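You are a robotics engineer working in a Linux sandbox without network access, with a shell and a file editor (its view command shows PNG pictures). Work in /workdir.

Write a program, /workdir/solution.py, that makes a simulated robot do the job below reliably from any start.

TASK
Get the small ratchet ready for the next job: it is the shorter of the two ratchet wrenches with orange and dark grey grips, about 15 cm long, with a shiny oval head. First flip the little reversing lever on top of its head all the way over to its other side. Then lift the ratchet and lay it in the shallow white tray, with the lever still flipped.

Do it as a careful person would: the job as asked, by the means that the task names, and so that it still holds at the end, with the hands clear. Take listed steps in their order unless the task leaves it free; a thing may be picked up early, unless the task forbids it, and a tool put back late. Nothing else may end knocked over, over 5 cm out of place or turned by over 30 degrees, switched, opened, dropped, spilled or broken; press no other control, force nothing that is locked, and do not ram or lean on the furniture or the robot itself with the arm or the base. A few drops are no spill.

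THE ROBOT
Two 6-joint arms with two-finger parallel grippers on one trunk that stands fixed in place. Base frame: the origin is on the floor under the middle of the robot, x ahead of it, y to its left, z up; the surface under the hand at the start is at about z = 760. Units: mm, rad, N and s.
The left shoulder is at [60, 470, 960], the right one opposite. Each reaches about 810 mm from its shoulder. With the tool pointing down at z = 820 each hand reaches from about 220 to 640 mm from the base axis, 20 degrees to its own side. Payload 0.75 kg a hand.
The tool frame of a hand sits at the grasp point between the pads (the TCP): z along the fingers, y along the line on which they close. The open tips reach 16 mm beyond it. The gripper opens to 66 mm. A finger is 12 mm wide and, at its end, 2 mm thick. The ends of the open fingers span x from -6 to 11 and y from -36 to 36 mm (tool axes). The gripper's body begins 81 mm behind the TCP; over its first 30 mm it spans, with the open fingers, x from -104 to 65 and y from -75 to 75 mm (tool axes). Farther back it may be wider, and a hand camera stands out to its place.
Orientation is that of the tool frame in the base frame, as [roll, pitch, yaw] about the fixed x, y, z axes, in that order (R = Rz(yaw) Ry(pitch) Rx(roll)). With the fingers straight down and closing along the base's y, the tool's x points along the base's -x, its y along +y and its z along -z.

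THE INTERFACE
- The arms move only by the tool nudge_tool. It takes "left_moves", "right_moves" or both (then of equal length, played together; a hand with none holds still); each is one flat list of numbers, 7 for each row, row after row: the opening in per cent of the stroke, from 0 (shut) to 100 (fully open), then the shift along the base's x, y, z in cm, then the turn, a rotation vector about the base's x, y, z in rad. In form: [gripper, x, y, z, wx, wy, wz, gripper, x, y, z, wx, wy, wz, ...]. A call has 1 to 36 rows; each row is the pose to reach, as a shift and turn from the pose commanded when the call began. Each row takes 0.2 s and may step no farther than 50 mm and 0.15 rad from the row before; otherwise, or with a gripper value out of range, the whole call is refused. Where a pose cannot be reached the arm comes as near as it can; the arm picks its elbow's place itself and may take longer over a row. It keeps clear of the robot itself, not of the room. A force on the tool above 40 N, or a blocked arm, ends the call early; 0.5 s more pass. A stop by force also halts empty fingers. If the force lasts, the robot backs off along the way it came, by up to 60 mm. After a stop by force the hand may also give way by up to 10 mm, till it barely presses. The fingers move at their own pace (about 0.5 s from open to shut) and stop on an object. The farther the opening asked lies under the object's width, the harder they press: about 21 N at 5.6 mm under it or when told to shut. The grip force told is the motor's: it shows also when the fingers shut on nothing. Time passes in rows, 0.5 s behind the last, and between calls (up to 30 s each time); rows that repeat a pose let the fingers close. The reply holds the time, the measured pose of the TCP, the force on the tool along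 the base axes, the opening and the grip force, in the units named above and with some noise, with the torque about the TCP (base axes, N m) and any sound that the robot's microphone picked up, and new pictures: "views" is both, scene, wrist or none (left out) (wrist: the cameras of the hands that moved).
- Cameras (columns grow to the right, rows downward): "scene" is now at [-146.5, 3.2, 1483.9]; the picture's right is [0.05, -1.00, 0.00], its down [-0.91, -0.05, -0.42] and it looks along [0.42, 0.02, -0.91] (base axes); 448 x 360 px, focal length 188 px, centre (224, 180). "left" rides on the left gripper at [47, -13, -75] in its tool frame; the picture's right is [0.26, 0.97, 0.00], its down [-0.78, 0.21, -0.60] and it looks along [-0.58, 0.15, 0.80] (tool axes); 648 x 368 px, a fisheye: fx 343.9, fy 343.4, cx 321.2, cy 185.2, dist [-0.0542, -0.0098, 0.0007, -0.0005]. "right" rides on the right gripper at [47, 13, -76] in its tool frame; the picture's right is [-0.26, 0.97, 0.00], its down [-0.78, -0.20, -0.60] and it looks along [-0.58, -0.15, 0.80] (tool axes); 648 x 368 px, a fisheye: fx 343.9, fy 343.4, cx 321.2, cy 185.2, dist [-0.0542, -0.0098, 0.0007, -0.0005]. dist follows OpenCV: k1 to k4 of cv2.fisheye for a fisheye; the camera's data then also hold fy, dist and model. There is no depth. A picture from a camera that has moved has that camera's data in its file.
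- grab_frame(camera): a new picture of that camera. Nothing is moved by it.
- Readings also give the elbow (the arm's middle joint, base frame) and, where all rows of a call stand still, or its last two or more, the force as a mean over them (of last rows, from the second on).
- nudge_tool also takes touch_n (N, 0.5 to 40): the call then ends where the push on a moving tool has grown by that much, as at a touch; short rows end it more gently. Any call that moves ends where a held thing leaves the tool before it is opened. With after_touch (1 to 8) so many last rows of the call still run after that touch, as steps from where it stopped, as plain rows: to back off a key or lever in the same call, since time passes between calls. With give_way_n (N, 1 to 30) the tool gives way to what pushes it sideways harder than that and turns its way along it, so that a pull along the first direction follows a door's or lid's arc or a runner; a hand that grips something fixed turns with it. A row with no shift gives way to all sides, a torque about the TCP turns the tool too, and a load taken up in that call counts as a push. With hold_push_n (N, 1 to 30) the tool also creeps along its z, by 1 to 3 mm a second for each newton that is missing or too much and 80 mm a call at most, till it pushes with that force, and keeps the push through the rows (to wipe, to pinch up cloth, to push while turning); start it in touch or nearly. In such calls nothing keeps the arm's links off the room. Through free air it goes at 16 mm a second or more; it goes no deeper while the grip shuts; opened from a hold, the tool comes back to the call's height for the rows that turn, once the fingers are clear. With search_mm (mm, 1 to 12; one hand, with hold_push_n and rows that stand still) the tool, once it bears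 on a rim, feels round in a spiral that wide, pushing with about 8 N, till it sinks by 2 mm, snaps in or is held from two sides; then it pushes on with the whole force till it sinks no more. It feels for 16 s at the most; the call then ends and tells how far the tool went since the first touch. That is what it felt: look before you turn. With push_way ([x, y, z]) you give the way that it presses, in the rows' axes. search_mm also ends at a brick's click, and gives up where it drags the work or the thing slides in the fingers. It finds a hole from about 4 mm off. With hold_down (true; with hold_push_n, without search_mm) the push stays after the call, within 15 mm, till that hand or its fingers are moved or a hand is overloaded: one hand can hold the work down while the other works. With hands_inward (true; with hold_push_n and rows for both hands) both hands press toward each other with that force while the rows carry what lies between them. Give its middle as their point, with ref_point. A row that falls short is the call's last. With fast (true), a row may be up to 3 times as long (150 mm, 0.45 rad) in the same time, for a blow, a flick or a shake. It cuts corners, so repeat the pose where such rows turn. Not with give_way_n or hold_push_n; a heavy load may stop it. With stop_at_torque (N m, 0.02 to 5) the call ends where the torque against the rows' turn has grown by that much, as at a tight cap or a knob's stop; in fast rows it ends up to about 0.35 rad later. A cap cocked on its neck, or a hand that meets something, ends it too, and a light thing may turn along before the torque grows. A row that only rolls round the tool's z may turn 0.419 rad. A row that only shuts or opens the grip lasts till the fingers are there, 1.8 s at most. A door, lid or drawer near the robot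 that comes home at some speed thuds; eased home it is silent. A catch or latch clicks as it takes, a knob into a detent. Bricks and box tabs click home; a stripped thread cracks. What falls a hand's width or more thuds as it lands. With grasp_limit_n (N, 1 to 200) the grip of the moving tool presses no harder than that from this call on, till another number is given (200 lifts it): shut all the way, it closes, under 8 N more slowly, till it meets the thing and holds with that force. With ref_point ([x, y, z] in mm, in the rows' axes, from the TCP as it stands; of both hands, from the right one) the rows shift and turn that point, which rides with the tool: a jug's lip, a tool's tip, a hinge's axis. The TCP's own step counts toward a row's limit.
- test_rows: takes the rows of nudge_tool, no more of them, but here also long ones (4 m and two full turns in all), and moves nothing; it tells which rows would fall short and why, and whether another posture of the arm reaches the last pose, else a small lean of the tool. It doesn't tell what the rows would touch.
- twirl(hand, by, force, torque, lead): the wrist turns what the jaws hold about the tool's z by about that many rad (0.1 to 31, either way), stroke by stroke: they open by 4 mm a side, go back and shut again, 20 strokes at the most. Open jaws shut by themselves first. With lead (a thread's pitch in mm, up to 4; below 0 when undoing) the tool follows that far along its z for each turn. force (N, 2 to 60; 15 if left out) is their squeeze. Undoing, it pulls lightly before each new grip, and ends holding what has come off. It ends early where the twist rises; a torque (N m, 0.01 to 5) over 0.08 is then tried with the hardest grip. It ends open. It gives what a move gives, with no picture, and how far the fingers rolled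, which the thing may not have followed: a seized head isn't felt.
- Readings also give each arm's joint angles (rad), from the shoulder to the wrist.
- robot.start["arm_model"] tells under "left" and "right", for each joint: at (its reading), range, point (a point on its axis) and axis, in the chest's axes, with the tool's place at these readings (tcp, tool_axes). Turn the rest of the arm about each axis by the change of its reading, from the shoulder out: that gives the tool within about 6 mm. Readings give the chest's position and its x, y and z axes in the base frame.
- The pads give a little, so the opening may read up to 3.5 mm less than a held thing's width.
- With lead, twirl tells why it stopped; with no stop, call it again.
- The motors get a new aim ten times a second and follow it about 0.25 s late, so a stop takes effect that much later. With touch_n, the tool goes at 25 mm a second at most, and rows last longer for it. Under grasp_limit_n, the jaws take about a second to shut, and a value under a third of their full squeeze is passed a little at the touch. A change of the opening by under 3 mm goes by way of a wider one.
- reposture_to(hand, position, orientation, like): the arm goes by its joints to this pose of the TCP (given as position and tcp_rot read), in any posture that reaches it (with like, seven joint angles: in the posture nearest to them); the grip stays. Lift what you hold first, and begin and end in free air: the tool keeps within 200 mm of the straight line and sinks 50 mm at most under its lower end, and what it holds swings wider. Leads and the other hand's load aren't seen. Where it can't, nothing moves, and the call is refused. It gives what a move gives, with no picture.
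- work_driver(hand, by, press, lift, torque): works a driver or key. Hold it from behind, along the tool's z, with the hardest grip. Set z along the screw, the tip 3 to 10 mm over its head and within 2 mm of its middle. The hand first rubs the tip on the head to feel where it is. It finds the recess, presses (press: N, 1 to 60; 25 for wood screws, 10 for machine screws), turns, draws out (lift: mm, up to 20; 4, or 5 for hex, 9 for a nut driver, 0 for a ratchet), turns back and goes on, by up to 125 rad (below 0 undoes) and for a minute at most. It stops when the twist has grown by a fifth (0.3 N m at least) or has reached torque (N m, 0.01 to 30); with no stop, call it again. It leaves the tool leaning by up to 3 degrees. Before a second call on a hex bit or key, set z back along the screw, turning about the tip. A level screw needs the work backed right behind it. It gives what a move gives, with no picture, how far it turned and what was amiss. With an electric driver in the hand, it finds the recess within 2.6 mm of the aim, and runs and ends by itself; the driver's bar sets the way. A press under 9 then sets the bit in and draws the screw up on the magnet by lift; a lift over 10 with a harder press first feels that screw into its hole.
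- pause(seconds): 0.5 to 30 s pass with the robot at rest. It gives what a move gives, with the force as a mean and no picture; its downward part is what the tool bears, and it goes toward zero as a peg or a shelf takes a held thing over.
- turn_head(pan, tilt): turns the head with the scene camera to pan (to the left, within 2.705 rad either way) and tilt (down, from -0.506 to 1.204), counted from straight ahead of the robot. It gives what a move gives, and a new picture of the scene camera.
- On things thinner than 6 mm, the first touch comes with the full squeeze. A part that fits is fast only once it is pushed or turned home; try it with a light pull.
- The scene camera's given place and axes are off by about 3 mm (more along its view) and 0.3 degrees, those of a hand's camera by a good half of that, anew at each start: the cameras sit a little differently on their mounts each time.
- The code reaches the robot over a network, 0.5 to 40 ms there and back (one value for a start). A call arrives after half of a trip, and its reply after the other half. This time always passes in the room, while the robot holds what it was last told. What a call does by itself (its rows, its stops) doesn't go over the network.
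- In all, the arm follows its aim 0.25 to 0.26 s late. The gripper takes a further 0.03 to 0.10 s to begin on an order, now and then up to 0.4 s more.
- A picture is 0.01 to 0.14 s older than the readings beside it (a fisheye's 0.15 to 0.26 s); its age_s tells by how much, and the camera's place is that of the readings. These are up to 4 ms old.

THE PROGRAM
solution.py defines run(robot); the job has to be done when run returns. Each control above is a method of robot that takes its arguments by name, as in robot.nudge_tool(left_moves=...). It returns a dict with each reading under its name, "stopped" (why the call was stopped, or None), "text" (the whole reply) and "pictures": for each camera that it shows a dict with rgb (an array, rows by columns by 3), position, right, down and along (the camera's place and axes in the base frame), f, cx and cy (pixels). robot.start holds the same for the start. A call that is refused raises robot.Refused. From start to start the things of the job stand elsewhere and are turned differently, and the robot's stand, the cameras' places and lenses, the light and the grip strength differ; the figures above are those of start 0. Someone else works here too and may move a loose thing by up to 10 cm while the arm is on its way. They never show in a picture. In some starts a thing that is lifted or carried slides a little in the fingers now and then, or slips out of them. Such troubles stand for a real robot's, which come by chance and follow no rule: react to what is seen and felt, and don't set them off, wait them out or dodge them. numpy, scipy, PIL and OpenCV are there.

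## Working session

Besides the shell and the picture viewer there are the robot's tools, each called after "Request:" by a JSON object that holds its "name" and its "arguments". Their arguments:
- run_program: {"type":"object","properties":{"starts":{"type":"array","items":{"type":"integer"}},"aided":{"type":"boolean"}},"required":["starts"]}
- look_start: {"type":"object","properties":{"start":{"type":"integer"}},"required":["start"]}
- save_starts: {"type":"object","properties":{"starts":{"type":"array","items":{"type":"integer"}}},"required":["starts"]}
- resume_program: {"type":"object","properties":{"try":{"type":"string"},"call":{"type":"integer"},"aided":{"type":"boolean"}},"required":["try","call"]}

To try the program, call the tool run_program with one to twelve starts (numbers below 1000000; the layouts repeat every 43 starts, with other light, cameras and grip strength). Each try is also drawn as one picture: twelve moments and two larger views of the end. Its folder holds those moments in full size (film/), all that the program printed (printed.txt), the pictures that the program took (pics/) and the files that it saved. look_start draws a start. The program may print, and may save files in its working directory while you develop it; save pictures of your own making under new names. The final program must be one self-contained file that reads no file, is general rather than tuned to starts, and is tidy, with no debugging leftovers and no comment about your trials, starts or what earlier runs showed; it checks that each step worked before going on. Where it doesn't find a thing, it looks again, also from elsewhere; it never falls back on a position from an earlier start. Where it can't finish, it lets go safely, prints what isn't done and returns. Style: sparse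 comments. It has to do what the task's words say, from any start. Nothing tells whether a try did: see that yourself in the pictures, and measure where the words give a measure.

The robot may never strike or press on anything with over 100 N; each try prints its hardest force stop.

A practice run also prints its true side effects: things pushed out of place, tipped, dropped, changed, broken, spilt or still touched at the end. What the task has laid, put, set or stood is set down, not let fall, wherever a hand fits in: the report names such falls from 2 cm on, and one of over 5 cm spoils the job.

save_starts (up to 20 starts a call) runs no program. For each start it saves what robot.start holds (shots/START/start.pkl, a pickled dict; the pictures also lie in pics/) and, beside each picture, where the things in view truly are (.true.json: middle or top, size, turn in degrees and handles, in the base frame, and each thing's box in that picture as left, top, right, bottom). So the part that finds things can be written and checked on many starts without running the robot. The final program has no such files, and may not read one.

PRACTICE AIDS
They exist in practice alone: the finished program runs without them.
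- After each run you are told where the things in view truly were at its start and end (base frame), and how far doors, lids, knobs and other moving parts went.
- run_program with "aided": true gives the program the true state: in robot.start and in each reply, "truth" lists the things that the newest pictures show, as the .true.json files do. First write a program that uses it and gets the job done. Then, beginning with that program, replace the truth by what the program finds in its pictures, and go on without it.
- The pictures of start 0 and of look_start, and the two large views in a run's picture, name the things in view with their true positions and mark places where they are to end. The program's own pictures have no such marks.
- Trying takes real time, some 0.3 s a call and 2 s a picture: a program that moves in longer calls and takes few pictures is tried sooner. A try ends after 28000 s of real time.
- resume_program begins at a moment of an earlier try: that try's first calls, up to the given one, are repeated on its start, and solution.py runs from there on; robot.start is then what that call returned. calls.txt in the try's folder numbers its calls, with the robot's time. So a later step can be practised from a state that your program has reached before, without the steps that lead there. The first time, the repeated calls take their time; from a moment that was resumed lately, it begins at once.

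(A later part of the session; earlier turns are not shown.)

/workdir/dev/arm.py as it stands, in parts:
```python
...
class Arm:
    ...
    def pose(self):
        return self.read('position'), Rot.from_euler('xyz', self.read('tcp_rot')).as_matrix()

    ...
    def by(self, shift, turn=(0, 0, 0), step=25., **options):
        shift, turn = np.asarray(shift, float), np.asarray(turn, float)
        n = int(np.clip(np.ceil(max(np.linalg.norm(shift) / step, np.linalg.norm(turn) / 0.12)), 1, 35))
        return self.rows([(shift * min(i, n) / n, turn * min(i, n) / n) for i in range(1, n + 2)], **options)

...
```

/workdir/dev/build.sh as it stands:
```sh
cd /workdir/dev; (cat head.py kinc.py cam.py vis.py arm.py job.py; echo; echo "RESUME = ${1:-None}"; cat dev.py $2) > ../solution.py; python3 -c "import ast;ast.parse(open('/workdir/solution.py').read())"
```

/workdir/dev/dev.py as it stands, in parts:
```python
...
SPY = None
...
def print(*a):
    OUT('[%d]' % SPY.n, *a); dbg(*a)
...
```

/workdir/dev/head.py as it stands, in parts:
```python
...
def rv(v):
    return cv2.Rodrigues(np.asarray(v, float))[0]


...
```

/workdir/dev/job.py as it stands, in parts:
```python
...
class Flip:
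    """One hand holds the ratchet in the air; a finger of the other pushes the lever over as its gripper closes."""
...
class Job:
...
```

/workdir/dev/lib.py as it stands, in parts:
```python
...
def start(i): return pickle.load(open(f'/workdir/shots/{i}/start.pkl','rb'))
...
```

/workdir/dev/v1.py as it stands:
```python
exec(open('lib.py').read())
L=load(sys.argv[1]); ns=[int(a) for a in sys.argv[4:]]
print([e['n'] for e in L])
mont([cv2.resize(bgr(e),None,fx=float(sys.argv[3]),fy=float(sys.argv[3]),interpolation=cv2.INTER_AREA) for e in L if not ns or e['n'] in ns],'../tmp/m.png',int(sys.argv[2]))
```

View /workdir/runs/028_start68/film.png

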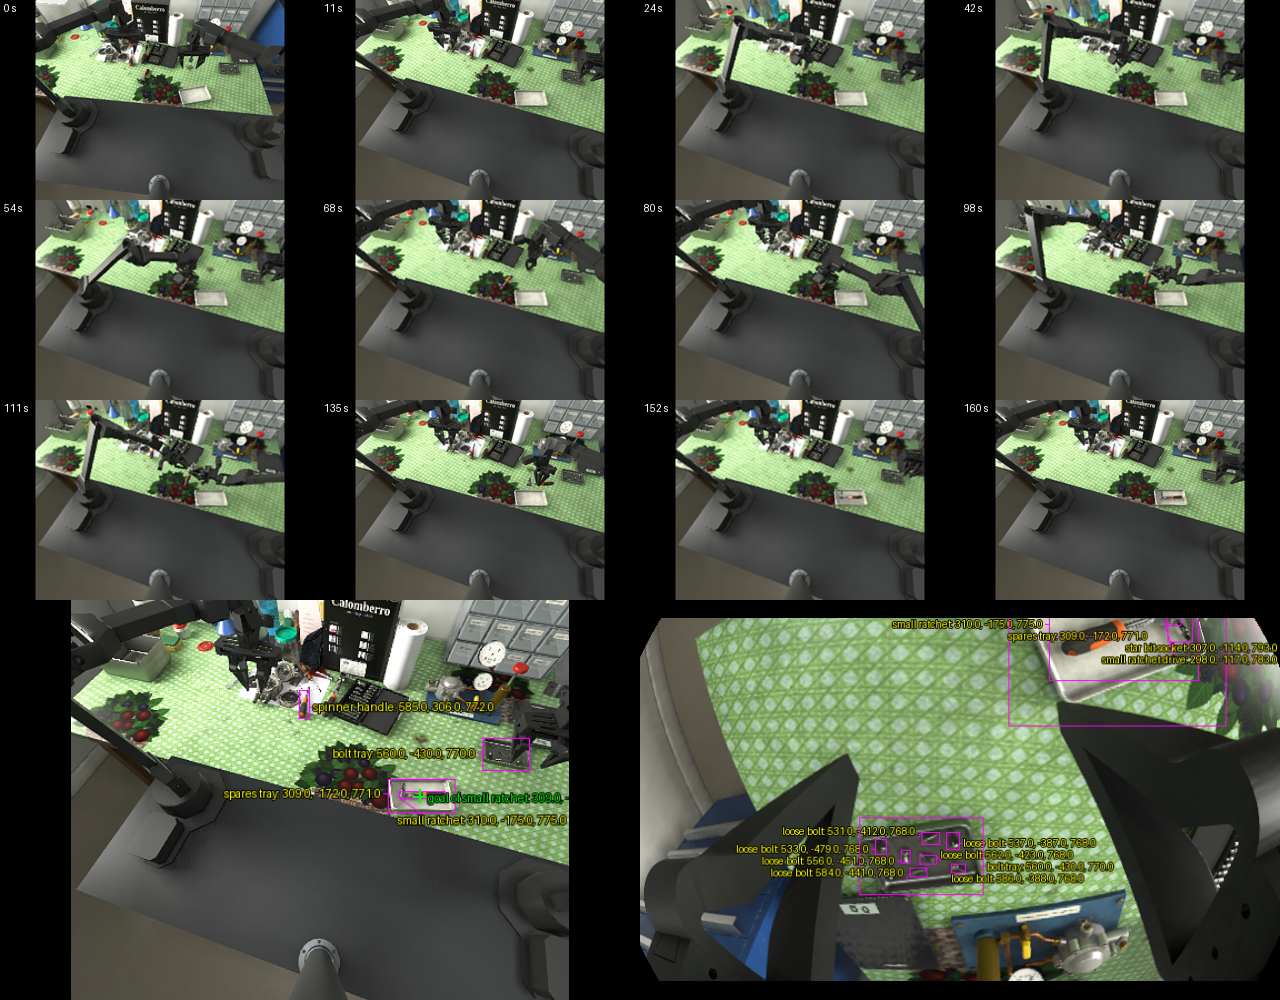

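```bash
cd /workdir/dev; cat > x4.py <<'E'

# test only: staged faults
FAULT = {}
_init = Job.__init__
def _i(self, robot):
    _init(self, robot)
    FAULT['kind'] = 'ABCDEF'[int(round(robot.start['left_position'][0] * 10)) % 6]
    print('fault', FAULT['kind'])
Job.__init__ = _i
def fire(kind):
    if FAULT.get('kind') == kind:
        FAULT['kind'] = None; print('fire', kind); return True
def drop(arm):
    SPY.nudge_tool(**{arm.side + '_moves': [45., 0, 0, 0, 0, 0, 0] * 4})
    SPY.nudge_tool(**{arm.side + '_moves': [0., 0, 0, 0, 0, 0, 0] * 4})
_cg = Arm.check_grasp
def cg(self):
    if fire('A'): drop(self)
    return _cg(self)
Arm.check_grasp = cg
_lu = Flip.line_up
def lu(self, *a):
    if fire('B'): drop(self.holder)
    return _lu(self, *a)
Flip.line_up = lu
_lay = Job.lay
def lay(self, arm):
    if fire('C'): drop(arm)
    return _lay(self, arm)
Job.lay = lay
_pd = Arm.put_down
def pd(self, floor, opening):
    if opening == 24 and fire('D'): drop(self)
    return _pd(self, floor, opening)
Arm.put_down = pd
_pick = Job.pick
def pick(self, arm, r):
    a = r[0][0]
    if fire('E'): r = r[0] + [95 * np.cos(a), 95 * np.sin(a), 0], rv([0, 0, .5]) @ r[1]
    return _pick(self, arm, r)
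Job.pick = pick
_td = Arm.touch_down
def td(self, floor):
    if not self.held and fire('F'):
        self.by([0, 0, 40]); self.by(self.pose[1][:, 0] * 45)
    return _td(self, floor)
Arm.touch_down = td
E
sh build.sh None x4.py
```

```text
(no output)
```

Request:
{"name": "run_program", "arguments": {"starts": [86,87,88,89,90,91,92,93,94,95]}}

```text
start 86: the program ran to its end; ended at 181 s after 132 calls; force stops 0; side effects: none; picture: runs/029_start86/film.png
truly, at the start (base frame, mm): small ratchet middle [260.0, 73.0, 771.0], turned -114.0 degrees; spares tray top [323.0, -128.0, 763.0], turned -125.0 degrees; star bit socket middle [294.0, 122.0, 791.0], turned -114.0 degrees; spares tray middle [323.0, -128.0, 771.0], turned -125.0 degrees; long spline bit middle [568.0, 128.0, 774.0], turned -102.0 degrees; long spline bit middle [583.0, 125.0, 774.0], turned -102.0 degrees; long hex bit middle [598.0, 123.0, 774.0], turned -102.0 degrees; spinner handle middle [585.0, 306.0, 772.0], turned 100.0 degrees; long hex bit middle [614.0, 119.0, 774.0], turned -102.0 degrees; long star bit middle [651.0, 111.0, 774.0], turned -102.0 degrees; big ratchet middle [663.0, 206.0, 778.0], turned 177.0 degrees; bit case catch middle [606.0, -55.0, 785.0], turned to -0.0 degrees (shut 0.0, open 25.0); bit case lid middle [632.0, 2.0, 772.0], turned to 180.0 degrees (shut 0.0, open 180.0); bit case middle [657.0, 116.0, 770.0], turned -102.0 degrees; long star bit middle [668.0, 108.0, 774.0], turned -102.0 degrees; worn sealing ring middle [592.0, 372.0, 769.0], turned -90.0 degrees
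truly, at the end (base frame, mm): small ratchet reverse lever middle [335.0, -71.0, 769.0], turned to 25.0 degrees (shut -25.0, open 25.0); small ratchet middle [312.0, -108.0, 775.0], turned -128.0 degrees; spares tray top [327.0, -128.0, 763.0], turned -125.0 degrees; spares tray middle [327.0, -128.0, 771.0], turned -125.0 degrees; loose bolt middle [537.0, -387.0, 768.0], turned 68.0 degrees; loose bolt middle [530.0, -413.0, 768.0], turned -21.0 degrees; star bit socket middle [359.0, -70.0, 794.0], turned -128.0 degrees; spinner handle middle [585.0, 306.0, 772.0], turned 100.0 degrees; loose bolt middle [562.0, -423.0, 768.0], turned 13.0 degrees; loose bolt middle [533.0, -479.0, 768.0], turned -33.0 degrees; loose bolt middle [556.0, -451.0, 768.0], turned 111.0 degrees; bolt tray middle [560.0, -430.0, 770.0], turned -88.0 degrees; small ratchet drive middle [352.0, -65.0, 783.0], turned to 0.0 degrees (shut 0.0, open 360.0); loose bolt middle [586.0, -388.0, 768.0], turned -86.0 degrees; small ratchet release button middle [345.0, -59.0, 770.0], slid to -0.0 (shut 0.0, open 3.0); reducer cover middle [596.0, 371.0, 766.0], turned -90.0 degrees
truly, parts that move: bit case catch turns from 0 (shut) to 25 (open) degrees: -0 at the start, -0 to -0 on the way, -0 at the end; bit case lid turns from 0 (shut) to 180 (open) degrees: 180 at the start, 180 to 180 on the way, 180 at the end; small ratchet drive turns from 0 (shut) to 360 (open) degrees: 0 at the start, 0 to 0 on the way, 0 at the end; test pump slides from 0 (shut) to 55 (open) mm: -0 at the start, -0 to -0 on the way, -0 at the end; small ratchet reverse lever turns from -25 (shut) to 25 (open) degrees: -25 at the start, -25 to 25 on the way, 25 at the end; small ratchet release button slides from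 0 (shut) to 3 (open) mm: -0 at the start, -0 to -0 on the way, -0 at the end
[0] fault D
[62] fire D
[65] Trouble: the ratchet has slipped out of the fingers
[132] end t 181.1 calls 132 pictures 38

start 87: the program ran to its end; ended at 135 s after 97 calls; force stops 0; side effects: none; picture: runs/029_start87/film.png
truly, at the start (base frame, mm): small ratchet middle [395.0, 74.0, 771.0], turned -179.0 degrees; spares tray top [441.0, -108.0, 763.0], turned 76.0 degrees; spares tray middle [441.0, -108.0, 771.0], turned 76.0 degrees; long spline bit middle [618.0, 179.0, 774.0], turned -102.0 degrees; long spline bit middle [633.0, 175.0, 774.0], turned -102.0 degrees; bit case catch middle [656.0, -5.0, 785.0], turned to -0.0 degrees (shut 0.0, open 25.0); long hex bit middle [648.0, 173.0, 774.0], turned -102.0 degrees; long hex bit middle [664.0, 169.0, 774.0], turned -102.0 degrees; spinner handle middle [635.0, 356.0, 772.0], turned 100.0 degrees; bit case lid middle [682.0, 52.0, 772.0], turned to 180.0 degrees (shut 0.0, open 180.0); long star bit middle [701.0, 161.0, 774.0], turned -102.0 degrees; loose bolt middle [636.0, -338.0, 768.0], turned -86.0 degrees; bit case middle [706.0, 166.0, 770.0], turned -102.0 degrees; big ratchet middle [713.0, 256.0, 778.0], turned 177.0 degrees
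truly, at the end (base frame, mm): small ratchet reverse lever middle [440.0, -56.0, 769.0], turned to 24.5 degrees (shut -25.0, open 25.0); small ratchet middle [434.0, -99.0, 775.0], turned -104.0 degrees; spares tray top [441.0, -108.0, 763.0], turned 76.0 degrees; loose bolt middle [581.0, -362.0, 768.0], turned -21.0 degrees; spares tray middle [441.0, -108.0, 771.0], turned 76.0 degrees; loose bolt middle [587.0, -337.0, 768.0], turned 68.0 degrees; spinner handle middle [635.0, 356.0, 772.0], turned 100.0 degrees; loose bolt middle [583.0, -429.0, 768.0], turned -33.0 degrees; bolt tray middle [610.0, -380.0, 770.0], turned -88.0 degrees; star bit socket middle [462.0, -46.0, 794.0], turned -104.0 degrees; loose bolt middle [636.0, -338.0, 768.0], turned -86.0 degrees; small ratchet release button middle [444.0, -41.0, 770.0], slid to -0.0 (shut 0.0, open 3.0); reducer cover middle [646.0, 421.0, 766.0], turned -90.0 degrees; reducer body middle [647.0, 512.0, 783.0], turned -90.0 degrees; big ratchet middle [713.0, 256.0, 778.0], turned 177.0 degrees
truly, parts that move: bit case catch turns from 0 (shut) to 25 (open) degrees: -0 at the start, -0 to -0 on the way, -0 at the end; bit case lid turns from 0 (shut) to 180 (open) degrees: 180 at the start, 180 to 180 on the way, 180 at the end; small ratchet drive turns from 0 (shut) to 360 (open) degrees: 0 at the start, 0 to 0 on the way, 0 at the end; small ratchet reverse lever turns from -25 (shut) to 25 (open) degrees: -25 at the start, -25 to 25 on the way, 24.5 at the end; small ratchet release button slides from 0 (shut) to 3 (open) mm: -0 at the start, -0 to -0 on the way, -0 at the end; test pump slides from 0 (shut) to 55 (open) mm: -0 at the start, -0 to -0 on the way, -0 at the end
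[0] fault B
[59] fire B
[97] end t 135.3 calls 97 pictures 26

start 88: the program ran to its end; ended at 212 s after 169 calls; force stops 0; side effects: none; picture: runs/029_start88/film.png
truly, at the start (base frame, mm): small ratchet middle [293.0, 14.0, 771.0], turned -160.0 degrees; spares tray top [404.0, -169.0, 763.0], turned -81.0 degrees; star bit socket middle [353.0, 25.0, 791.0], turned -160.0 degrees; small ratchet drive middle [350.0, 31.0, 779.0], turned to 0.0 degrees (shut 0.0, open 360.0); long spline bit middle [568.0, 128.0, 774.0], turned -102.0 degrees; long spline bit middle [583.0, 125.0, 774.0], turned -102.0 degrees; long hex bit middle [598.0, 123.0, 774.0], turned -102.0 degrees; long hex bit middle [614.0, 119.0, 774.0], turned -102.0 degrees; spares tray middle [404.0, -169.0, 771.0], turned -81.0 degrees; spinner handle middle [585.0, 306.0, 772.0], turned 100.0 degrees; long star bit middle [651.0, 111.0, 774.0], turned -102.0 degrees; bit case lid middle [632.0, 2.0, 772.0], turned to 180.0 degrees (shut 0.0, open 180.0); bit case catch middle [606.0, -55.0, 785.0], turned to -0.0 degrees (shut 0.0, open 25.0); bit case middle [657.0, 116.0, 770.0], turned -102.0 degrees; big ratchet middle [663.0, 206.0, 778.0], turned 177.0 degrees; long star bit middle [668.0, 108.0, 774.0], turned -102.0 degrees
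truly, at the end (base frame, mm): small ratchet reverse lever middle [408.0, -125.0, 768.0], turned to 25.0 degrees (shut -25.0, open 25.0); small ratchet middle [406.0, -169.0, 775.0], turned -87.0 degrees; spares tray top [398.0, -170.0, 763.0], turned -80.0 degrees; spares tray middle [398.0, -170.0, 771.0], turned -80.0 degrees; star bit socket middle [393.0, -110.0, 795.0], turned -87.0 degrees; loose bolt middle [537.0, -387.0, 768.0], turned 68.0 degrees; loose bolt middle [530.0, -413.0, 768.0], turned -21.0 degrees; small ratchet release button middle [406.0, -110.0, 768.0], slid to -0.0 (shut 0.0, open 3.0); loose bolt middle [562.0, -423.0, 768.0], turned 13.0 degrees; loose bolt middle [533.0, -479.0, 768.0], turned -33.0 degrees; loose bolt middle [556.0, -451.0, 768.0], turned 111.0 degrees; spinner handle middle [585.0, 306.0, 772.0], turned 100.0 degrees; bolt tray middle [560.0, -430.0, 770.0], turned -88.0 degrees; loose bolt middle [586.0, -388.0, 768.0], turned -86.0 degrees; loose bolt middle [584.0, -441.0, 768.0], turned -37.0 degrees; loose bolt middle [584.0, -481.0, 768.0], turned 115.0 degrees
truly, parts that move: small ratchet drive turns from 0 (shut) to 360 (open) degrees: 0 at the start, 0 to 0 on the way, -0 at the end; bit case lid turns from 0 (shut) to 180 (open) degrees: 180 at the start, 180 to 180 on the way, 180 at the end; bit case catch turns from 0 (shut) to 25 (open) degrees: -0 at the start, -0 to -0 on the way, -0 at the end; small ratchet reverse lever turns from -25 (shut) to 25 (open) degrees: -25 at the start, -25 to 25 on the way, 25 at the end; test pump slides from 0 (shut) to 55 (open) mm: -0 at the start, -0 to -0 on the way, -0 at the end; small ratchet release button slides from 0 (shut) to 3 (open) mm: -0 at the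 start, -0 to -0 on the way, -0 at the end; pressure screw turns from 0 (shut) to 720 (open) degrees: 0 at the start, 0 to 0 on the way, 0 at the end; vent valve turns from 0 (shut) to 90 (open) degrees: 0 at the start, 0 to 0 on the way, 0 at the end
[0] fault D
[62] fire D
[65] Trouble: the ratchet has slipped out of the fingers
[169] end t 211.6 calls 169 pictures 48

start 89: the program ran to its end; ended at 623 s after 421 calls; force stops 0; side effects: none; picture: runs/029_start89/film.png
truly, at the start (base frame, mm): small ratchet middle [286.0, 164.0, 771.0], turned -155.0 degrees; spares tray top [444.0, -61.0, 763.0], turned 176.0 degrees; spares tray middle [444.0, -61.0, 771.0], turned 176.0 degrees; spinner handle middle [585.0, 406.0, 772.0], turned 100.0 degrees; star bit socket middle [345.0, 179.0, 791.0], turned -155.0 degrees; small ratchet drive middle [342.0, 185.0, 779.0], turned to 0.0 degrees (shut 0.0, open 360.0); long spline bit middle [568.0, 229.0, 774.0], turned -102.0 degrees; long spline bit middle [583.0, 225.0, 774.0], turned -102.0 degrees; worn sealing ring middle [592.0, 472.0, 769.0], turned -90.0 degrees; long hex bit middle [598.0, 223.0, 774.0], turned -102.0 degrees; reducer cover middle [596.0, 471.0, 766.0], turned -90.0 degrees; big ratchet middle [663.0, 306.0, 778.0], turned 177.0 degrees; long hex bit middle [614.0, 219.0, 774.0], turned -102.0 degrees; bit case catch middle [606.0, 45.0, 785.0], turned to -0.0 degrees (shut 0.0, open 25.0); small socket middle [667.0, 419.0, 766.0], turned 100.0 degrees; long star bit middle [651.0, 211.0, 774.0], turned -102.0 degrees
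truly, at the end (base frame, mm): small ratchet reverse lever middle [491.0, -51.0, 778.0], turned to 25.0 degrees (shut -25.0, open 25.0); small ratchet middle [447.0, -58.0, 775.0], turned 178.0 degrees; spares tray top [444.0, -61.0, 763.0], turned 176.0 degrees; loose bolt middle [531.0, -312.0, 768.0], turned -21.0 degrees; spinner handle middle [585.0, 406.0, 772.0], turned 100.0 degrees; loose bolt middle [533.0, -379.0, 768.0], turned -33.0 degrees; loose bolt middle [537.0, -287.0, 768.0], turned 68.0 degrees; loose bolt middle [556.0, -351.0, 768.0], turned 111.0 degrees; loose bolt middle [562.0, -323.0, 768.0], turned 13.0 degrees; bolt tray middle [560.0, -330.0, 770.0], turned -88.0 degrees; long spline bit middle [568.0, 229.0, 774.0], turned -102.0 degrees; long spline bit middle [583.0, 225.0, 774.0], turned -102.0 degrees; loose bolt middle [584.0, -341.0, 768.0], turned -37.0 degrees; loose bolt middle [584.0, -381.0, 768.0], turned 115.0 degrees; loose bolt middle [586.0, -288.0, 768.0], turned -86.0 degrees; long hex bit middle [598.0, 223.0, 774.0], turned -102.0 degrees
truly, parts that move: small ratchet drive turns from 0 (shut) to 360 (open) degrees: 0 at the start, 0 to 0 on the way, -0 at the end; bit case catch turns from 0 (shut) to 25 (open) degrees: -0 at the start, -0 to -0 on the way, -0 at the end; bit case lid turns from 0 (shut) to 180 (open) degrees: 180 at the start, 180 to 180 on the way, 180 at the end; small ratchet reverse lever turns from -25 (shut) to 25 (open) degrees: -25 at the start, -25 to 25 on the way, 25 at the end; small ratchet release button slides from 0 (shut) to 3 (open) mm: -0 at the start, -0 to -0 on the way, -0 at the end; pressure screw turns from 0 (shut) to 720 (open) degrees: 0 at the start, 0 to 0 on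 the way, 0 at the end
[0] fault C
[80] fire C
[83] Trouble: the ratchet has slipped out of the fingers
[111] Trouble: the right hand does not come down where it should
[136] Trouble: the right hand does not come down where it should
[147] Trouble: the ratchet is not where it was seen
[173] Trouble: the right hand does not come down where it should
[201] Trouble: the right hand does not come down where it should
[227] Trouble: the right hand does not come down where it should
[253] Trouble: the right hand does not come down where it should
[264] Trouble: the ratchet is not where it was seen
[301] Trouble: the right hand does not come down where it should
[312] Trouble: the ratchet is not where it was seen
[421] Not done: making sure that the ratchet lies in the tray
[421] end t 623.3 calls 421 pictures 85

start 90: the program ran to its end; ended at 160 s after 116 calls; force stops 0; side effects: none; picture: runs/029_start90/film.png
truly, at the start (base frame, mm): small ratchet middle [490.0, 63.0, 771.0], turned -27.0 degrees; spares tray top [428.0, -201.0, 763.0], turned 155.0 degrees; star bit socket middle [442.0, 99.0, 791.0], turned -27.0 degrees; spares tray middle [428.0, -201.0, 771.0], turned 155.0 degrees; spinner handle middle [635.0, 256.0, 772.0], turned 100.0 degrees; long spline bit middle [618.0, 79.0, 774.0], turned -102.0 degrees; long spline bit middle [633.0, 75.0, 774.0], turned -102.0 degrees; long hex bit middle [648.0, 73.0, 774.0], turned -102.0 degrees; long hex bit middle [664.0, 69.0, 774.0], turned -102.0 degrees; worn sealing ring middle [642.0, 322.0, 769.0], turned -90.0 degrees; reducer cover middle [646.0, 321.0, 766.0], turned -90.0 degrees; big ratchet middle [713.0, 156.0, 778.0], turned 177.0 degrees; long star bit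 middle [701.0, 61.0, 774.0], turned -102.0 degrees; bit case middle [706.0, 66.0, 770.0], turned -102.0 degrees; long star bit middle [718.0, 58.0, 774.0], turned -102.0 degrees; small socket middle [717.0, 269.0, 766.0], turned 100.0 degrees
truly, at the end (base frame, mm): small ratchet reverse lever middle [462.0, -209.0, 769.0], turned to 24.4 degrees (shut -25.0, open 25.0); small ratchet middle [420.0, -196.0, 775.0], turned 157.0 degrees; spares tray top [427.0, -202.0, 763.0], turned 155.0 degrees; star bit socket middle [469.0, -232.0, 794.0], turned 157.0 degrees; spares tray middle [427.0, -202.0, 771.0], turned 155.0 degrees; small ratchet release button middle [477.0, -215.0, 770.0], slid to -0.0 (shut 0.0, open 3.0); loose bolt middle [587.0, -437.0, 768.0], turned 68.0 degrees; loose bolt middle [581.0, -462.0, 768.0], turned -21.0 degrees; spinner handle middle [635.0, 256.0, 772.0], turned 100.0 degrees; bolt tray middle [610.0, -480.0, 770.0], turned -88.0 degrees; reducer cover middle [646.0, 321.0, 766.0], turned -90.0 degrees; reducer body middle [647.0, 412.0, 783.0], turned -90.0 degrees; sheet of squared paper middle [702.0, 366.0, 760.0], its own corners [[599.0, 531.0, 760.0], [599.0, 201.0, 760.0], [805.0, 201.0, 760.0], [805.0, 531.0, 760.0]], 100% lying open
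truly, parts that move: bit case catch turns from 0 (shut) to 25 (open) degrees: -0 at the start, -0 to -0 on the way, -0 at the end; bit case lid turns from 0 (shut) to 180 (open) degrees: 180 at the start, 180 to 180 on the way, 180 at the end; small ratchet reverse lever turns from -25 (shut) to 25 (open) degrees: -25 at the start, -25 to 25 on the way, 24.4 at the end; small ratchet drive turns from 0 (shut) to 360 (open) degrees: 0 at the start, 0 to 0 on the way, -0 at the end; small ratchet release button slides from 0 (shut) to 3 (open) mm: -0 at the start, -0 to -0 on the way, -0 at the end; vent valve turns from 0 (shut) to 90 (open) degrees: 0 at the start, 0 to 0 on the way, 0 at the end
[0] fault B
[71] fire B
[116] end t 160.2 calls 116 pictures 27

start 91: the program ran to its end; ended at 273 s after 164 calls; force stops 0; side effects: small ratchet was dropped, not set down; small ratchet was let fall 8 cm into its place; picture: runs/029_start91/film.png
truly, at the start (base frame, mm): small ratchet middle [440.0, 123.0, 771.0], turned 58.0 degrees; spares tray top [400.0, -150.0, 763.0], turned 49.0 degrees; spares tray middle [400.0, -150.0, 771.0], turned 49.0 degrees; star bit socket middle [399.0, 78.0, 791.0], turned 58.0 degrees; long spline bit middle [618.0, 179.0, 774.0], turned -102.0 degrees; long spline bit middle [633.0, 175.0, 774.0], turned -102.0 degrees; spinner handle middle [635.0, 356.0, 772.0], turned 100.0 degrees; long hex bit middle [648.0, 173.0, 774.0], turned -102.0 degrees; long hex bit middle [664.0, 169.0, 774.0], turned -102.0 degrees; loose bolt middle [587.0, -337.0, 768.0], turned 68.0 degrees; loose bolt middle [581.0, -362.0, 768.0], turned -21.0 degrees; big ratchet middle [713.0, 256.0, 778.0], turned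 177.0 degrees; long star bit middle [701.0, 161.0, 774.0], turned -102.0 degrees; bit case catch middle [656.0, -5.0, 785.0], turned to -0.0 degrees (shut 0.0, open 25.0); bit case middle [706.0, 166.0, 770.0], turned -102.0 degrees; worn sealing ring middle [642.0, 422.0, 769.0], turned -90.0 degrees
truly, at the end (base frame, mm): small ratchet reverse lever middle [357.0, -140.0, 782.0], turned to -25.0 degrees (shut -25.0, open 25.0); small ratchet middle [332.0, -176.0, 787.0], turned -135.0 degrees; spares tray top [398.0, -148.0, 763.0], turned 49.0 degrees; star bit socket middle [389.0, -151.0, 773.0], turned -136.0 degrees; small ratchet drive middle [380.0, -142.0, 775.0], turned to 1.6 degrees (shut 0.0, open 360.0); spares tray middle [398.0, -148.0, 771.0], turned 49.0 degrees; loose bolt middle [581.0, -362.0, 768.0], turned -21.0 degrees; loose bolt middle [587.0, -337.0, 768.0], turned 68.0 degrees; spinner handle middle [635.0, 356.0, 772.0], turned 100.0 degrees; bolt tray middle [610.0, -380.0, 770.0], turned -88.0 degrees; reducer cover middle [646.0, 421.0, 766.0], turned -90.0 degrees; long spline bit middle [618.0, 179.0, 774.0], turned -102.0 degrees; long spline bit middle [633.0, 175.0, 774.0], turned -102.0 degrees; long hex bit middle [648.0, 173.0, 774.0], turned -102.0 degrees; reducer body middle [647.0, 512.0, 783.0], turned -90.0 degrees; long hex bit middle [664.0, 169.0, 774.0], turned -102.0 degrees
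truly, parts that move: bit case catch turns from 0 (shut) to 25 (open) degrees: -0 at the start, -0 to -0 on the way, -0 at the end; small ratchet drive turns from 0 (shut) to 360 (open) degrees: 0 at the start, 0 to 1.6 on the way, 1.6 at the end; bit case lid turns from 0 (shut) to 180 (open) degrees: 180 at the start, 180 to 180 on the way, 180 at the end; small ratchet reverse lever turns from -25 (shut) to 25 (open) degrees: -25 at the start, -25 to -25 on the way, -25 at the end; small ratchet release button slides from 0 (shut) to 3 (open) mm: -0 at the start, -0 to -0 on the way, -0 at the end; test pump slides from 0 (shut) to 55 (open) mm: -0 at the start, -0 to -0 on the way, -0 at the end; vent valve turns from 0 (shut) to 90 (open) degrees: 0 at the start, 0 to 0 on the way, 0 at the end
[0] fault A
[22] fire A
[26] Trouble: the ratchet has slipped out of the fingers
[77] Trouble: the lever is not in sight
[90] Trouble: the lever is not in sight
[97] Trouble: the ratchet has slipped out of the fingers
[105] Trouble: the ratchet is not where it was seen
[113] Trouble: the ratchet is not where it was seen
[121] Trouble: the ratchet is not where it was seen
[129] Trouble: the ratchet is not where it was seen
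[137] Trouble: the ratchet is not where it was seen
[145] Trouble: the ratchet is not where it was seen
[153] Trouble: the ratchet is not where it was seen
[161] Trouble: the ratchet is not where it was seen
[164] Not done: flipping the lever, laying the ratchet in the tray
[164] end t 273.3 calls 164 pictures 48

start 92: the program ran to its end; ended at 395 s after 243 calls; force stops 0; side effects: none; picture: runs/029_start92/film.png
truly, at the start (base frame, mm): small ratchet middle [277.0, 83.0, 771.0], turned -170.0 degrees; spares tray top [438.0, -192.0, 763.0], turned 46.0 degrees; star bit socket middle [337.0, 83.0, 791.0], turned -170.0 degrees; small ratchet drive middle [336.0, 89.0, 779.0], turned to 0.0 degrees (shut 0.0, open 360.0); spinner handle middle [585.0, 256.0, 772.0], turned 100.0 degrees; long spline bit middle [568.0, 78.0, 774.0], turned -102.0 degrees; spares tray middle [438.0, -192.0, 771.0], turned 46.0 degrees; long spline bit middle [583.0, 75.0, 774.0], turned -102.0 degrees; worn sealing ring middle [592.0, 322.0, 769.0], turned -90.0 degrees; long hex bit middle [598.0, 73.0, 774.0], turned -102.0 degrees; reducer cover middle [596.0, 321.0, 766.0], turned -90.0 degrees; long hex bit middle [614.0, 69.0, 774.0], turned -102.0 degrees; big ratchet middle [663.0, 156.0, 778.0], turned 177.0 degrees; small socket middle [667.0, 269.0, 766.0], turned 100.0 degrees; long star bit middle [651.0, 61.0, 774.0], turned -102.0 degrees; reducer body middle [597.0, 412.0, 783.0], turned -90.0 degrees
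truly, at the end (base frame, mm): small ratchet middle [438.0, -185.0, 775.0], turned -143.0 degrees; spares tray top [460.0, -220.0, 763.0], turned 38.0 degrees; spares tray middle [460.0, -220.0, 771.0], turned 38.0 degrees; star bit socket middle [485.0, -150.0, 798.0], turned -143.0 degrees; spinner handle middle [585.0, 256.0, 772.0], turned 100.0 degrees; loose bolt middle [537.0, -437.0, 768.0], turned 68.0 degrees; worn sealing ring middle [592.0, 322.0, 769.0], turned -90.0 degrees; reducer cover middle [596.0, 321.0, 766.0], turned -90.0 degrees; reducer body middle [597.0, 412.0, 783.0], turned -90.0 degrees; bolt tray middle [560.0, -480.0, 770.0], turned -88.0 degrees; sheet of squared paper middle [652.0, 366.0, 760.0], its own corners [[549.0, 531.0, 760.0], [549.0, 201.0, 760.0], [755.0, 201.0, 760.0], [755.0, 531.0, 760.0]], 100% lying open; small socket middle [667.0, 269.0, 766.0], turned 100.0 degrees; long spline bit middle [568.0, 78.0, 774.0], turned -102.0 degrees; test pump middle [745.0, -420.0, 941.0], slid to -0.0 (shut 0.0, open 55.0); worn diaphragm middle [647.0, 501.0, 761.0], turned -90.0 degrees; long spline bit middle [583.0, 75.0, 774.0], turned -102.0 degrees
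truly, parts that move: small ratchet drive turns from 0 (shut) to 360 (open) degrees: 0 at the start, 0 to 0 on the way, 0 at the end; bit case catch turns from 0 (shut) to 25 (open) degrees: -0 at the start, -0 to -0 on the way, -0 at the end; bit case lid turns from 0 (shut) to 180 (open) degrees: 180 at the start, 180 to 180 on the way, 180 at the end; test pump slides from 0 (shut) to 55 (open) mm: -0 at the start, -0 to -0 on the way, -0 at the end; small ratchet reverse lever turns from -25 (shut) to 25 (open) degrees: -25 at the start, -25 to 25 on the way, 24.9 at the end; small ratchet release button slides from 0 (shut) to 3 (open) mm: -0 at the start, -0 to -0 on the way, -0 at the end; vent valve turns from 0 (shut) to 90 (open) degrees: 0 at the start, 0 to 0 on the way, 0 at the end
[0] fault D
[65] fire D
[68] Trouble: the ratchet has slipped out of the fingers
[83] Trouble: the fingers missed the shank
[98] Trouble: the fingers missed the shank
[113] Trouble: the fingers missed the shank
[128] Trouble: the fingers missed the shank
[143] Trouble: the fingers missed the shank
[158] Trouble: the fingers missed the shank
[173] Trouble: the fingers missed the shank
[194] Trouble: the fingers missed the shank
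[209] Trouble: the fingers missed the shank
[224] Trouble: the fingers missed the shank
[239] Trouble: the fingers missed the shank
[243] Not done: flipping the lever, laying the ratchet in the tray
[243] end t 394.7 calls 243 pictures 66

start 93: the program ran to its end; ended at 171 s after 117 calls; force stops 0; side effects: none; picture: runs/029_start93/film.png
truly, at the start (base frame, mm): small ratchet middle [315.0, 61.0, 771.0], turned 93.0 degrees; spares tray top [318.0, -170.0, 763.0], turned -41.0 degrees; star bit socket middle [308.0, 1.0, 791.0], turned 93.0 degrees; small ratchet drive middle [314.0, 1.0, 779.0], turned to 0.0 degrees (shut 0.0, open 360.0); spares tray middle [318.0, -170.0, 771.0], turned -41.0 degrees; long spline bit middle [568.0, 128.0, 774.0], turned -102.0 degrees; long spline bit middle [583.0, 125.0, 774.0], turned -102.0 degrees; long hex bit middle [598.0, 123.0, 774.0], turned -102.0 degrees; long hex bit middle [614.0, 119.0, 774.0], turned -102.0 degrees; bit case catch middle [606.0, -55.0, 785.0], turned to -0.0 degrees (shut 0.0, open 25.0); bit case lid middle [632.0, 2.0, 772.0], turned to 180.0 degrees (shut 0.0, open 180.0); spinner handle middle [585.0, 306.0, 772.0], turned 100.0 degrees; long star bit middle [651.0, 111.0, 774.0], turned -102.0 degrees; bit case middle [657.0, 116.0, 770.0], turned -102.0 degrees; long star bit middle [668.0, 108.0, 774.0], turned -102.0 degrees; big ratchet middle [663.0, 206.0, 778.0], turned 177.0 degrees
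truly, at the end (base frame, mm): small ratchet reverse lever middle [268.0, -135.0, 769.0], turned to 25.0 degrees (shut -25.0, open 25.0); small ratchet middle [303.0, -161.0, 775.0], turned -43.0 degrees; spares tray top [322.0, -166.0, 763.0], turned -42.0 degrees; spares tray middle [322.0, -166.0, 771.0], turned -42.0 degrees; star bit socket middle [269.0, -111.0, 794.0], turned -43.0 degrees; small ratchet drive middle [263.0, -117.0, 783.0], turned to -0.0 degrees (shut 0.0, open 360.0); small ratchet release button middle [256.0, -124.0, 770.0], slid to -0.0 (shut 0.0, open 3.0); loose bolt middle [537.0, -387.0, 768.0], turned 68.0 degrees; loose bolt middle [530.0, -413.0, 768.0], turned -21.0 degrees; spinner handle middle [585.0, 306.0, 772.0], turned 100.0 degrees; loose bolt middle [562.0, -423.0, 768.0], turned 13.0 degrees; loose bolt middle [533.0, -479.0, 768.0], turned -33.0 degrees; bolt tray middle [560.0, -430.0, 770.0], turned -88.0 degrees; loose bolt middle [586.0, -388.0, 768.0], turned -86.0 degrees; worn sealing ring middle [592.0, 372.0, 769.0], turned -90.0 degrees; reducer cover middle [596.0, 371.0, 766.0], turned -90.0 degrees
truly, parts that move: small ratchet drive turns from 0 (shut) to 360 (open) degrees: 0 at the start, 0 to 0 on the way, -0 at the end; bit case catch turns from 0 (shut) to 25 (open) degrees: -0 at the start, -0 to -0 on the way, -0 at the end; bit case lid turns from 0 (shut) to 180 (open) degrees: 180 at the start, 180 to 180 on the way, 180 at the end; test pump slides from 0 (shut) to 55 (open) mm: -0 at the start, -0 to -0 on the way, -0 at the end; small ratchet reverse lever turns from -25 (shut) to 25 (open) degrees: -25 at the start, -25 to 25 on the way, 25 at the end; small ratchet release button slides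 from 0 (shut) to 3 (open) mm: -0 at the start, -0 to -0 on the way, -0 at the end
[0] fault A
[23] fire A
[27] Trouble: the ratchet has slipped out of the fingers
[117] end t 171.0 calls 117 pictures 31

start 94: the program ran to its end; ended at 105 s after 80 calls; force stops 0; side effects: none; picture: runs/029_start94/film.png
truly, at the start (base frame, mm): small ratchet middle [266.0, -28.0, 771.0], turned -101.0 degrees; spares tray top [386.0, -213.0, 763.0], turned -72.0 degrees; spares tray middle [386.0, -213.0, 771.0], turned -72.0 degrees; star bit socket middle [288.0, 28.0, 791.0], turned -101.0 degrees; small ratchet drive middle [281.0, 29.0, 779.0], turned to 0.0 degrees (shut 0.0, open 360.0); loose bolt middle [537.0, -337.0, 768.0], turned 68.0 degrees; loose bolt middle [530.0, -363.0, 768.0], turned -21.0 degrees; loose bolt middle [562.0, -373.0, 768.0], turned 13.0 degrees; loose bolt middle [556.0, -401.0, 768.0], turned 111.0 degrees; bolt tray middle [560.0, -380.0, 770.0], turned -88.0 degrees; loose bolt middle [586.0, -338.0, 768.0], turned -86.0 degrees; loose bolt middle [533.0, -429.0, 768.0], turned -33.0 degrees; loose bolt middle [584.0, -391.0, 768.0], turned -37.0 degrees; loose bolt middle [584.0, -431.0, 768.0], turned 115.0 degrees; test pump middle [745.0, -320.0, 941.0], slid to -0.0 (shut 0.0, open 55.0); vent valve middle [744.0, -260.0, 810.0], turned to 0.0 degrees (shut 0.0, open 90.0)
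truly, at the end (base frame, mm): small ratchet reverse lever middle [366.0, -170.0, 769.0], turned to 25.0 degrees (shut -25.0, open 25.0); small ratchet middle [385.0, -210.0, 775.0], turned -70.0 degrees; spares tray top [391.0, -211.0, 763.0], turned -72.0 degrees; spares tray middle [391.0, -211.0, 771.0], turned -72.0 degrees; star bit socket middle [378.0, -150.0, 794.0], turned -70.0 degrees; small ratchet drive middle [371.0, -152.0, 783.0], turned to -0.0 degrees (shut 0.0, open 360.0); small ratchet release button middle [361.0, -155.0, 770.0], slid to -0.0 (shut 0.0, open 3.0); loose bolt middle [530.0, -363.0, 768.0], turned -21.0 degrees; loose bolt middle [537.0, -337.0, 768.0], turned 68.0 degrees; loose bolt middle [533.0, -429.0, 768.0], turned -33.0 degrees; spinner handle middle [585.0, 356.0, 772.0], turned 100.0 degrees; loose bolt middle [556.0, -401.0, 768.0], turned 111.0 degrees; loose bolt middle [562.0, -373.0, 768.0], turned 13.0 degrees; bolt tray middle [560.0, -380.0, 770.0], turned -88.0 degrees; loose bolt middle [586.0, -338.0, 768.0], turned -86.0 degrees; loose bolt middle [584.0, -431.0, 768.0], turned 115.0 degrees
truly, parts that move: small ratchet drive turns from 0 (shut) to 360 (open) degrees: 0 at the start, 0 to 0 on the way, -0 at the end; test pump slides from 0 (shut) to 55 (open) mm: -0 at the start, -0 to -0 on the way, -0 at the end; vent valve turns from 0 (shut) to 90 (open) degrees: 0 at the start, 0 to 0 on the way, 0 at the end; bit case lid turns from 0 (shut) to 180 (open) degrees: 180 at the start, 180 to 180 on the way, 180 at the end; bit case catch turns from 0 (shut) to 25 (open) degrees: -0 at the start, -0 to -0 on the way, -0 at the end; small ratchet reverse lever turns from -25 (shut) to 25 (open) degrees: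 -25 at the start, -25 to 25 on the way, 25 at the end; small ratchet release button slides from 0 (shut) to 3 (open) mm: -0 at the start, -0 to -0 on the way, -0 at the end
[0] fault B
[38] fire B
[80] end t 105.1 calls 80 pictures 22

start 95: the program ran to its end; ended at 143 s after 104 calls; force stops 0; side effects: none; picture: runs/029_start95/film.png
truly, at the start (base frame, mm): small ratchet middle [307.0, 120.0, 771.0], turned -177.0 degrees; spares tray top [450.0, -175.0, 763.0], turned -73.0 degrees; star bit socket middle [367.0, 112.0, 791.0], turned -177.0 degrees; small ratchet drive middle [366.0, 118.0, 779.0], turned to 0.0 degrees (shut 0.0, open 360.0); long spline bit middle [618.0, 178.0, 774.0], turned -102.0 degrees; long spline bit middle [633.0, 175.0, 774.0], turned -102.0 degrees; long hex bit middle [648.0, 173.0, 774.0], turned -102.0 degrees; long hex bit middle [664.0, 169.0, 774.0], turned -102.0 degrees; spinner handle middle [635.0, 356.0, 772.0], turned 100.0 degrees; spares tray middle [450.0, -175.0, 771.0], turned -73.0 degrees; bit case catch middle [656.0, -5.0, 785.0], turned to -0.0 degrees (shut 0.0, open 25.0); long star bit middle [701.0, 161.0, 774.0], turned -102.0 degrees; bit case lid middle [682.0, 52.0, 772.0], turned to 180.0 degrees (shut 0.0, open 180.0); big ratchet middle [713.0, 256.0, 778.0], turned 177.0 degrees; bit case middle [707.0, 166.0, 770.0], turned -102.0 degrees; long star bit middle [718.0, 158.0, 774.0], turned -102.0 degrees
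truly, at the end (base frame, mm): small ratchet reverse lever middle [426.0, -135.0, 770.0], turned to 25.0 degrees (shut -25.0, open 25.0); small ratchet middle [446.0, -174.0, 775.0], turned -70.0 degrees; spares tray top [450.0, -175.0, 763.0], turned -73.0 degrees; spares tray middle [450.0, -175.0, 771.0], turned -73.0 degrees; star bit socket middle [441.0, -113.0, 793.0], turned -70.0 degrees; small ratchet release button middle [421.0, -120.0, 772.0], slid to -0.0 (shut 0.0, open 3.0); loose bolt middle [580.0, -363.0, 768.0], turned -21.0 degrees; loose bolt middle [587.0, -337.0, 768.0], turned 68.0 degrees; loose bolt middle [583.0, -429.0, 768.0], turned -33.0 degrees; spinner handle middle [635.0, 356.0, 772.0], turned 100.0 degrees; bolt tray middle [610.0, -380.0, 770.0], turned -88.0 degrees; loose bolt middle [636.0, -338.0, 768.0], turned -86.0 degrees; reducer cover middle [646.0, 421.0, 766.0], turned -90.0 degrees; long spline bit middle [618.0, 178.0, 774.0], turned -102.0 degrees; reducer body middle [647.0, 512.0, 783.0], turned -90.0 degrees
truly, parts that move: small ratchet drive turns from 0 (shut) to 360 (open) degrees: 0 at the start, 0 to 0 on the way, -0 at the end; bit case catch turns from 0 (shut) to 25 (open) degrees: -0 at the start, -0 to -0 on the way, -0 at the end; bit case lid turns from 0 (shut) to 180 (open) degrees: 180 at the start, 180 to 180 on the way, 180 at the end; small ratchet reverse lever turns from -25 (shut) to 25 (open) degrees: -25 at the start, -25 to 25 on the way, 25 at the end; small ratchet release button slides from 0 (shut) to 3 (open) mm: -0 at the start, -0 to -0 on the way, -0 at the end; test pump slides from 0 (shut) to 55 (open) mm: -0 at the start, -0 to -0 on the way, -0 at the end; filter plug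 turns from 0 (shut) to 720 (open) degrees: 0 at the start, 0 to 0 on the way, 0 at the end
[0] fault F
[18] fire F
[104] end t 143.2 calls 104 pictures 26
```

```bash
cd /workdir/dev; sed -n '/fire A/,/\[113\]/p' ../runs/029_start91/dbg.txt | cut -c1-190; python3 v1.py 029_start91 3 0.8 23 34 37 39 46 50 61 64 66 72 76 77 89 90 102 105
```

```text
[22] fire A
[25] held 0.00 left shank in tool [ 4.9  4.1 23.5] X [ 56.2  -4.7 -10.1] roll -58 at [439.9 106.9 810.6] true None lever None
[25] held 0.00 left shank in tool [ 5.7  3.  33.7] X [57.  -1.5  5.8] roll -55 at [439.4 108.1 800.3] true None lever None
[25] held 0.00 left shank in tool [-5.2  4.  16.8] X [ 53.8  -2.9 -19.4] roll -73 at [434.4  98.3 817.3] true None lever None
[25] held 0.00 left shank in tool [ 6.7 -0.4 30.6] X [47.4  3.4 32.1] roll -55 at [437.  110.7 803.3] true None lever None
[25] held 0.00 left shank in tool [-5.2  8.2 14.4] X [ 41.4  -8.7 -38.7] roll -52 at [437.9  96.2 819.7] true None lever None
[25] relay cost 10
[26] Trouble: the ratchet has slipped out of the fingers
[30] tray match 1.72
[30] tray [ 404.7 -143.3  782. ] yaw 49.3 true []
[30] places 238.0 [432.2 152.9 777. ] [573.3 354.3 777. ] [432.3 158.6 777. ] [576.2 356.5 777. ] [298.   0. 771.] [298. 130. 771.]
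[32]   spot [423.5 137.1 777. ] overlap 0.99 height 3 pitch -0.10 seen 1.00
[32]   spot [423.5 137.1 777. ] overlap 0.45 height -12 pitch -0.13 seen 1.00
[34]   spot [427.4 146.7 777. ] overlap 0.90 height 3 pitch -0.08 seen 1.00
[34]   spot [427.4 146.7 777. ] overlap 0.66 height -9 pitch -0.24 seen 1.00
[34] mid left shank in tool [-70.4  -4.6  80.1] X [57.2 -1.5  3.3] roll -94 at [412.7 121.5 777.4] true None lever None
[36] near 0.94 left shank in tool [-32.   -2.9  43.3] X [57.2 -1.   3.5] roll -99 at [411.7 121.8 774.8] true None lever None
[38] touch True left 3.3 [-4.3  4.   1.3]
[38] miss [-0.8  1.3  0.5]
[40] touch True left 1.6 [ 0.7 -2.   1.8]
[41] width 10.4
[44] held 0.97 left shank in tool [1.3 0.2 8.7] X [57.3 -0.7  0.7] roll -93 at [414.9 121.8 826. ] true None lever None
[44] relay cost 10
[49] touch True left 1.0 [ 0.  -0.2  0.9]
[49] down left shank in tool [1.3 0.2 8.7] X [57.3 -0.7  0.7] roll -71 at [296.4  34.1 772. ] true None lever None
[56]   spot [298.6  16.1 777. ] overlap 0.95 height -2 pitch -0.18 seen 1.00
[56]   spot [298.6  16.1 777. ] overlap 0.70 height -1 pitch -0.12 seen 1.00
[58]   spot [305.1  11.6 777. ] overlap 0.95 height 1 pitch -0.12 seen 1.00
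[58]   spot [305.1  11.6 777. ] overlap 0.63 height -6 pitch -0.19 seen 1.00
[58] mid right shank in tool [-85.9  -4.   75.1] X [56.9 -4.5  5.5] roll 93 at [301.3  40.3 776.8] true None lever None
[61] near 0.97 right shank in tool [-29.4  -5.3  36.4] X [56.8  2.6  7.1] roll 91 at [304.3  36.9 773.1] true None lever None
[64] touch True left 2.9 [-1.7 -6.6 -0.3]
[64] miss [-0.   0.5 -0.1]
[66] touch True left 1.4 [-2.1 -5.7 -0.5]
[67] width 10.8
[70] held 0.98 right shank in tool [-0.9 -1.   7.5] X [57.1  1.1  4.7] roll 90 at [307.9  38.1 830.9] true None lever None
[70] stage ease 0.64
[74] held 0.94 right shank in tool [ 1.8 -0.  11.8] X [57.3 -0.3  0.3] roll 103 at [362.3  -1.1 906.6] true None lever None
[77] plate 0.46 angle -5 corner [-71.5  -5.2  79.3] tilt [15.3 -8.9] w 35.6 lever None at [347.3   4.7 914.2]
[77] Trouble: the lever is not in sight
[83] tray match 1.73
[83] tray [ 409.5 -143.   782. ] yaw 49.8 true []
[83] stage ease 0.65
[87] held 0.95 right shank in tool [ 1.6 -0.5 13.6] X [57.3  0.1 -1.8] roll 140 at [362.8   1.9 908.1] true None lever None
[90] plate 0.38 angle 18 corner [-133.3  -32.7  112.8] tilt [17.5 -3.6] w 35.6 lever None at [334.1 -56.7 928.4]
[90] Trouble: the lever is not in sight
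[96] tray match 1.72
[96] tray [ 407.  -142.8  782. ] yaw 49.6 true []
[96] relay cost 4
[97]    STOP stopped in row 9 (right hand): the held thing left the tool; the commanded pose is now the measured one
[97]    > heard: thud
[97] Trouble: the ratchet has slipped out of the fingers
[101] tray match 1.63
[101] tray [ 403.4 -141.1  782. ] yaw 49.4 true []
[101] places 238.0 [ 328.1 -186.4  777. ] [572.3 355.1 777. ] [ 328.5 -187.4  777. ] [576.3 356.5 777. ] [298.   0. 771.] [298. 130. 771.]
[103]   spot [ 324.9 -173.1  777. ] overlap 0.92 height 14 pitch 0.05 seen 1.00
[103]   spot [ 324.9 -173.1  777. ] overlap 0.61 height -3 pitch -0.10 seen 1.00
[105]   spot [ 335.4 -166.1  777. ] overlap 0.76 height 9 pitch -0.05 seen 1.00
[105]   spot [ 335.4 -166.1  777. ] overlap 0.48 height -4 pitch -0.03 seen 1.00
[105] Trouble: the ratchet is not where it was seen
[109] tray match 1.64
[109] tray [ 408.1 -139.9  782. ] yaw 49.5 true []
[109] places 241.0 [ 335.7 -181.2  777. ] [575.9 356.  777. ] [ 334.  -186.2  777. ] [578.1 357.4 777. ] [301.   0. 771.] [301. 130. 771.]
[111]   spot [ 314.9 -184.3  777. ] overlap 0.97 height 2 pitch -0.01 seen 1.00
[111]   spot [ 314.9 -184.3  777. ] overlap 0.49 height -9 pitch -0.07 seen 1.00
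[113] Trouble: the ratchet is not where it was seen
[4, 6, 8, 10, 11, 13, 15, 17, 25, 30, 32, 34, 36, 44, 56, 58, 61, 70, 74, 77, 83, 87, 90, 96, 101, 103, 105, 109, 111, 113, 117, 119, 121, 125, 127, 129, 133, 135, 137, 141, 143, 145, 149, 151, 153, 157, 159, 161]
```

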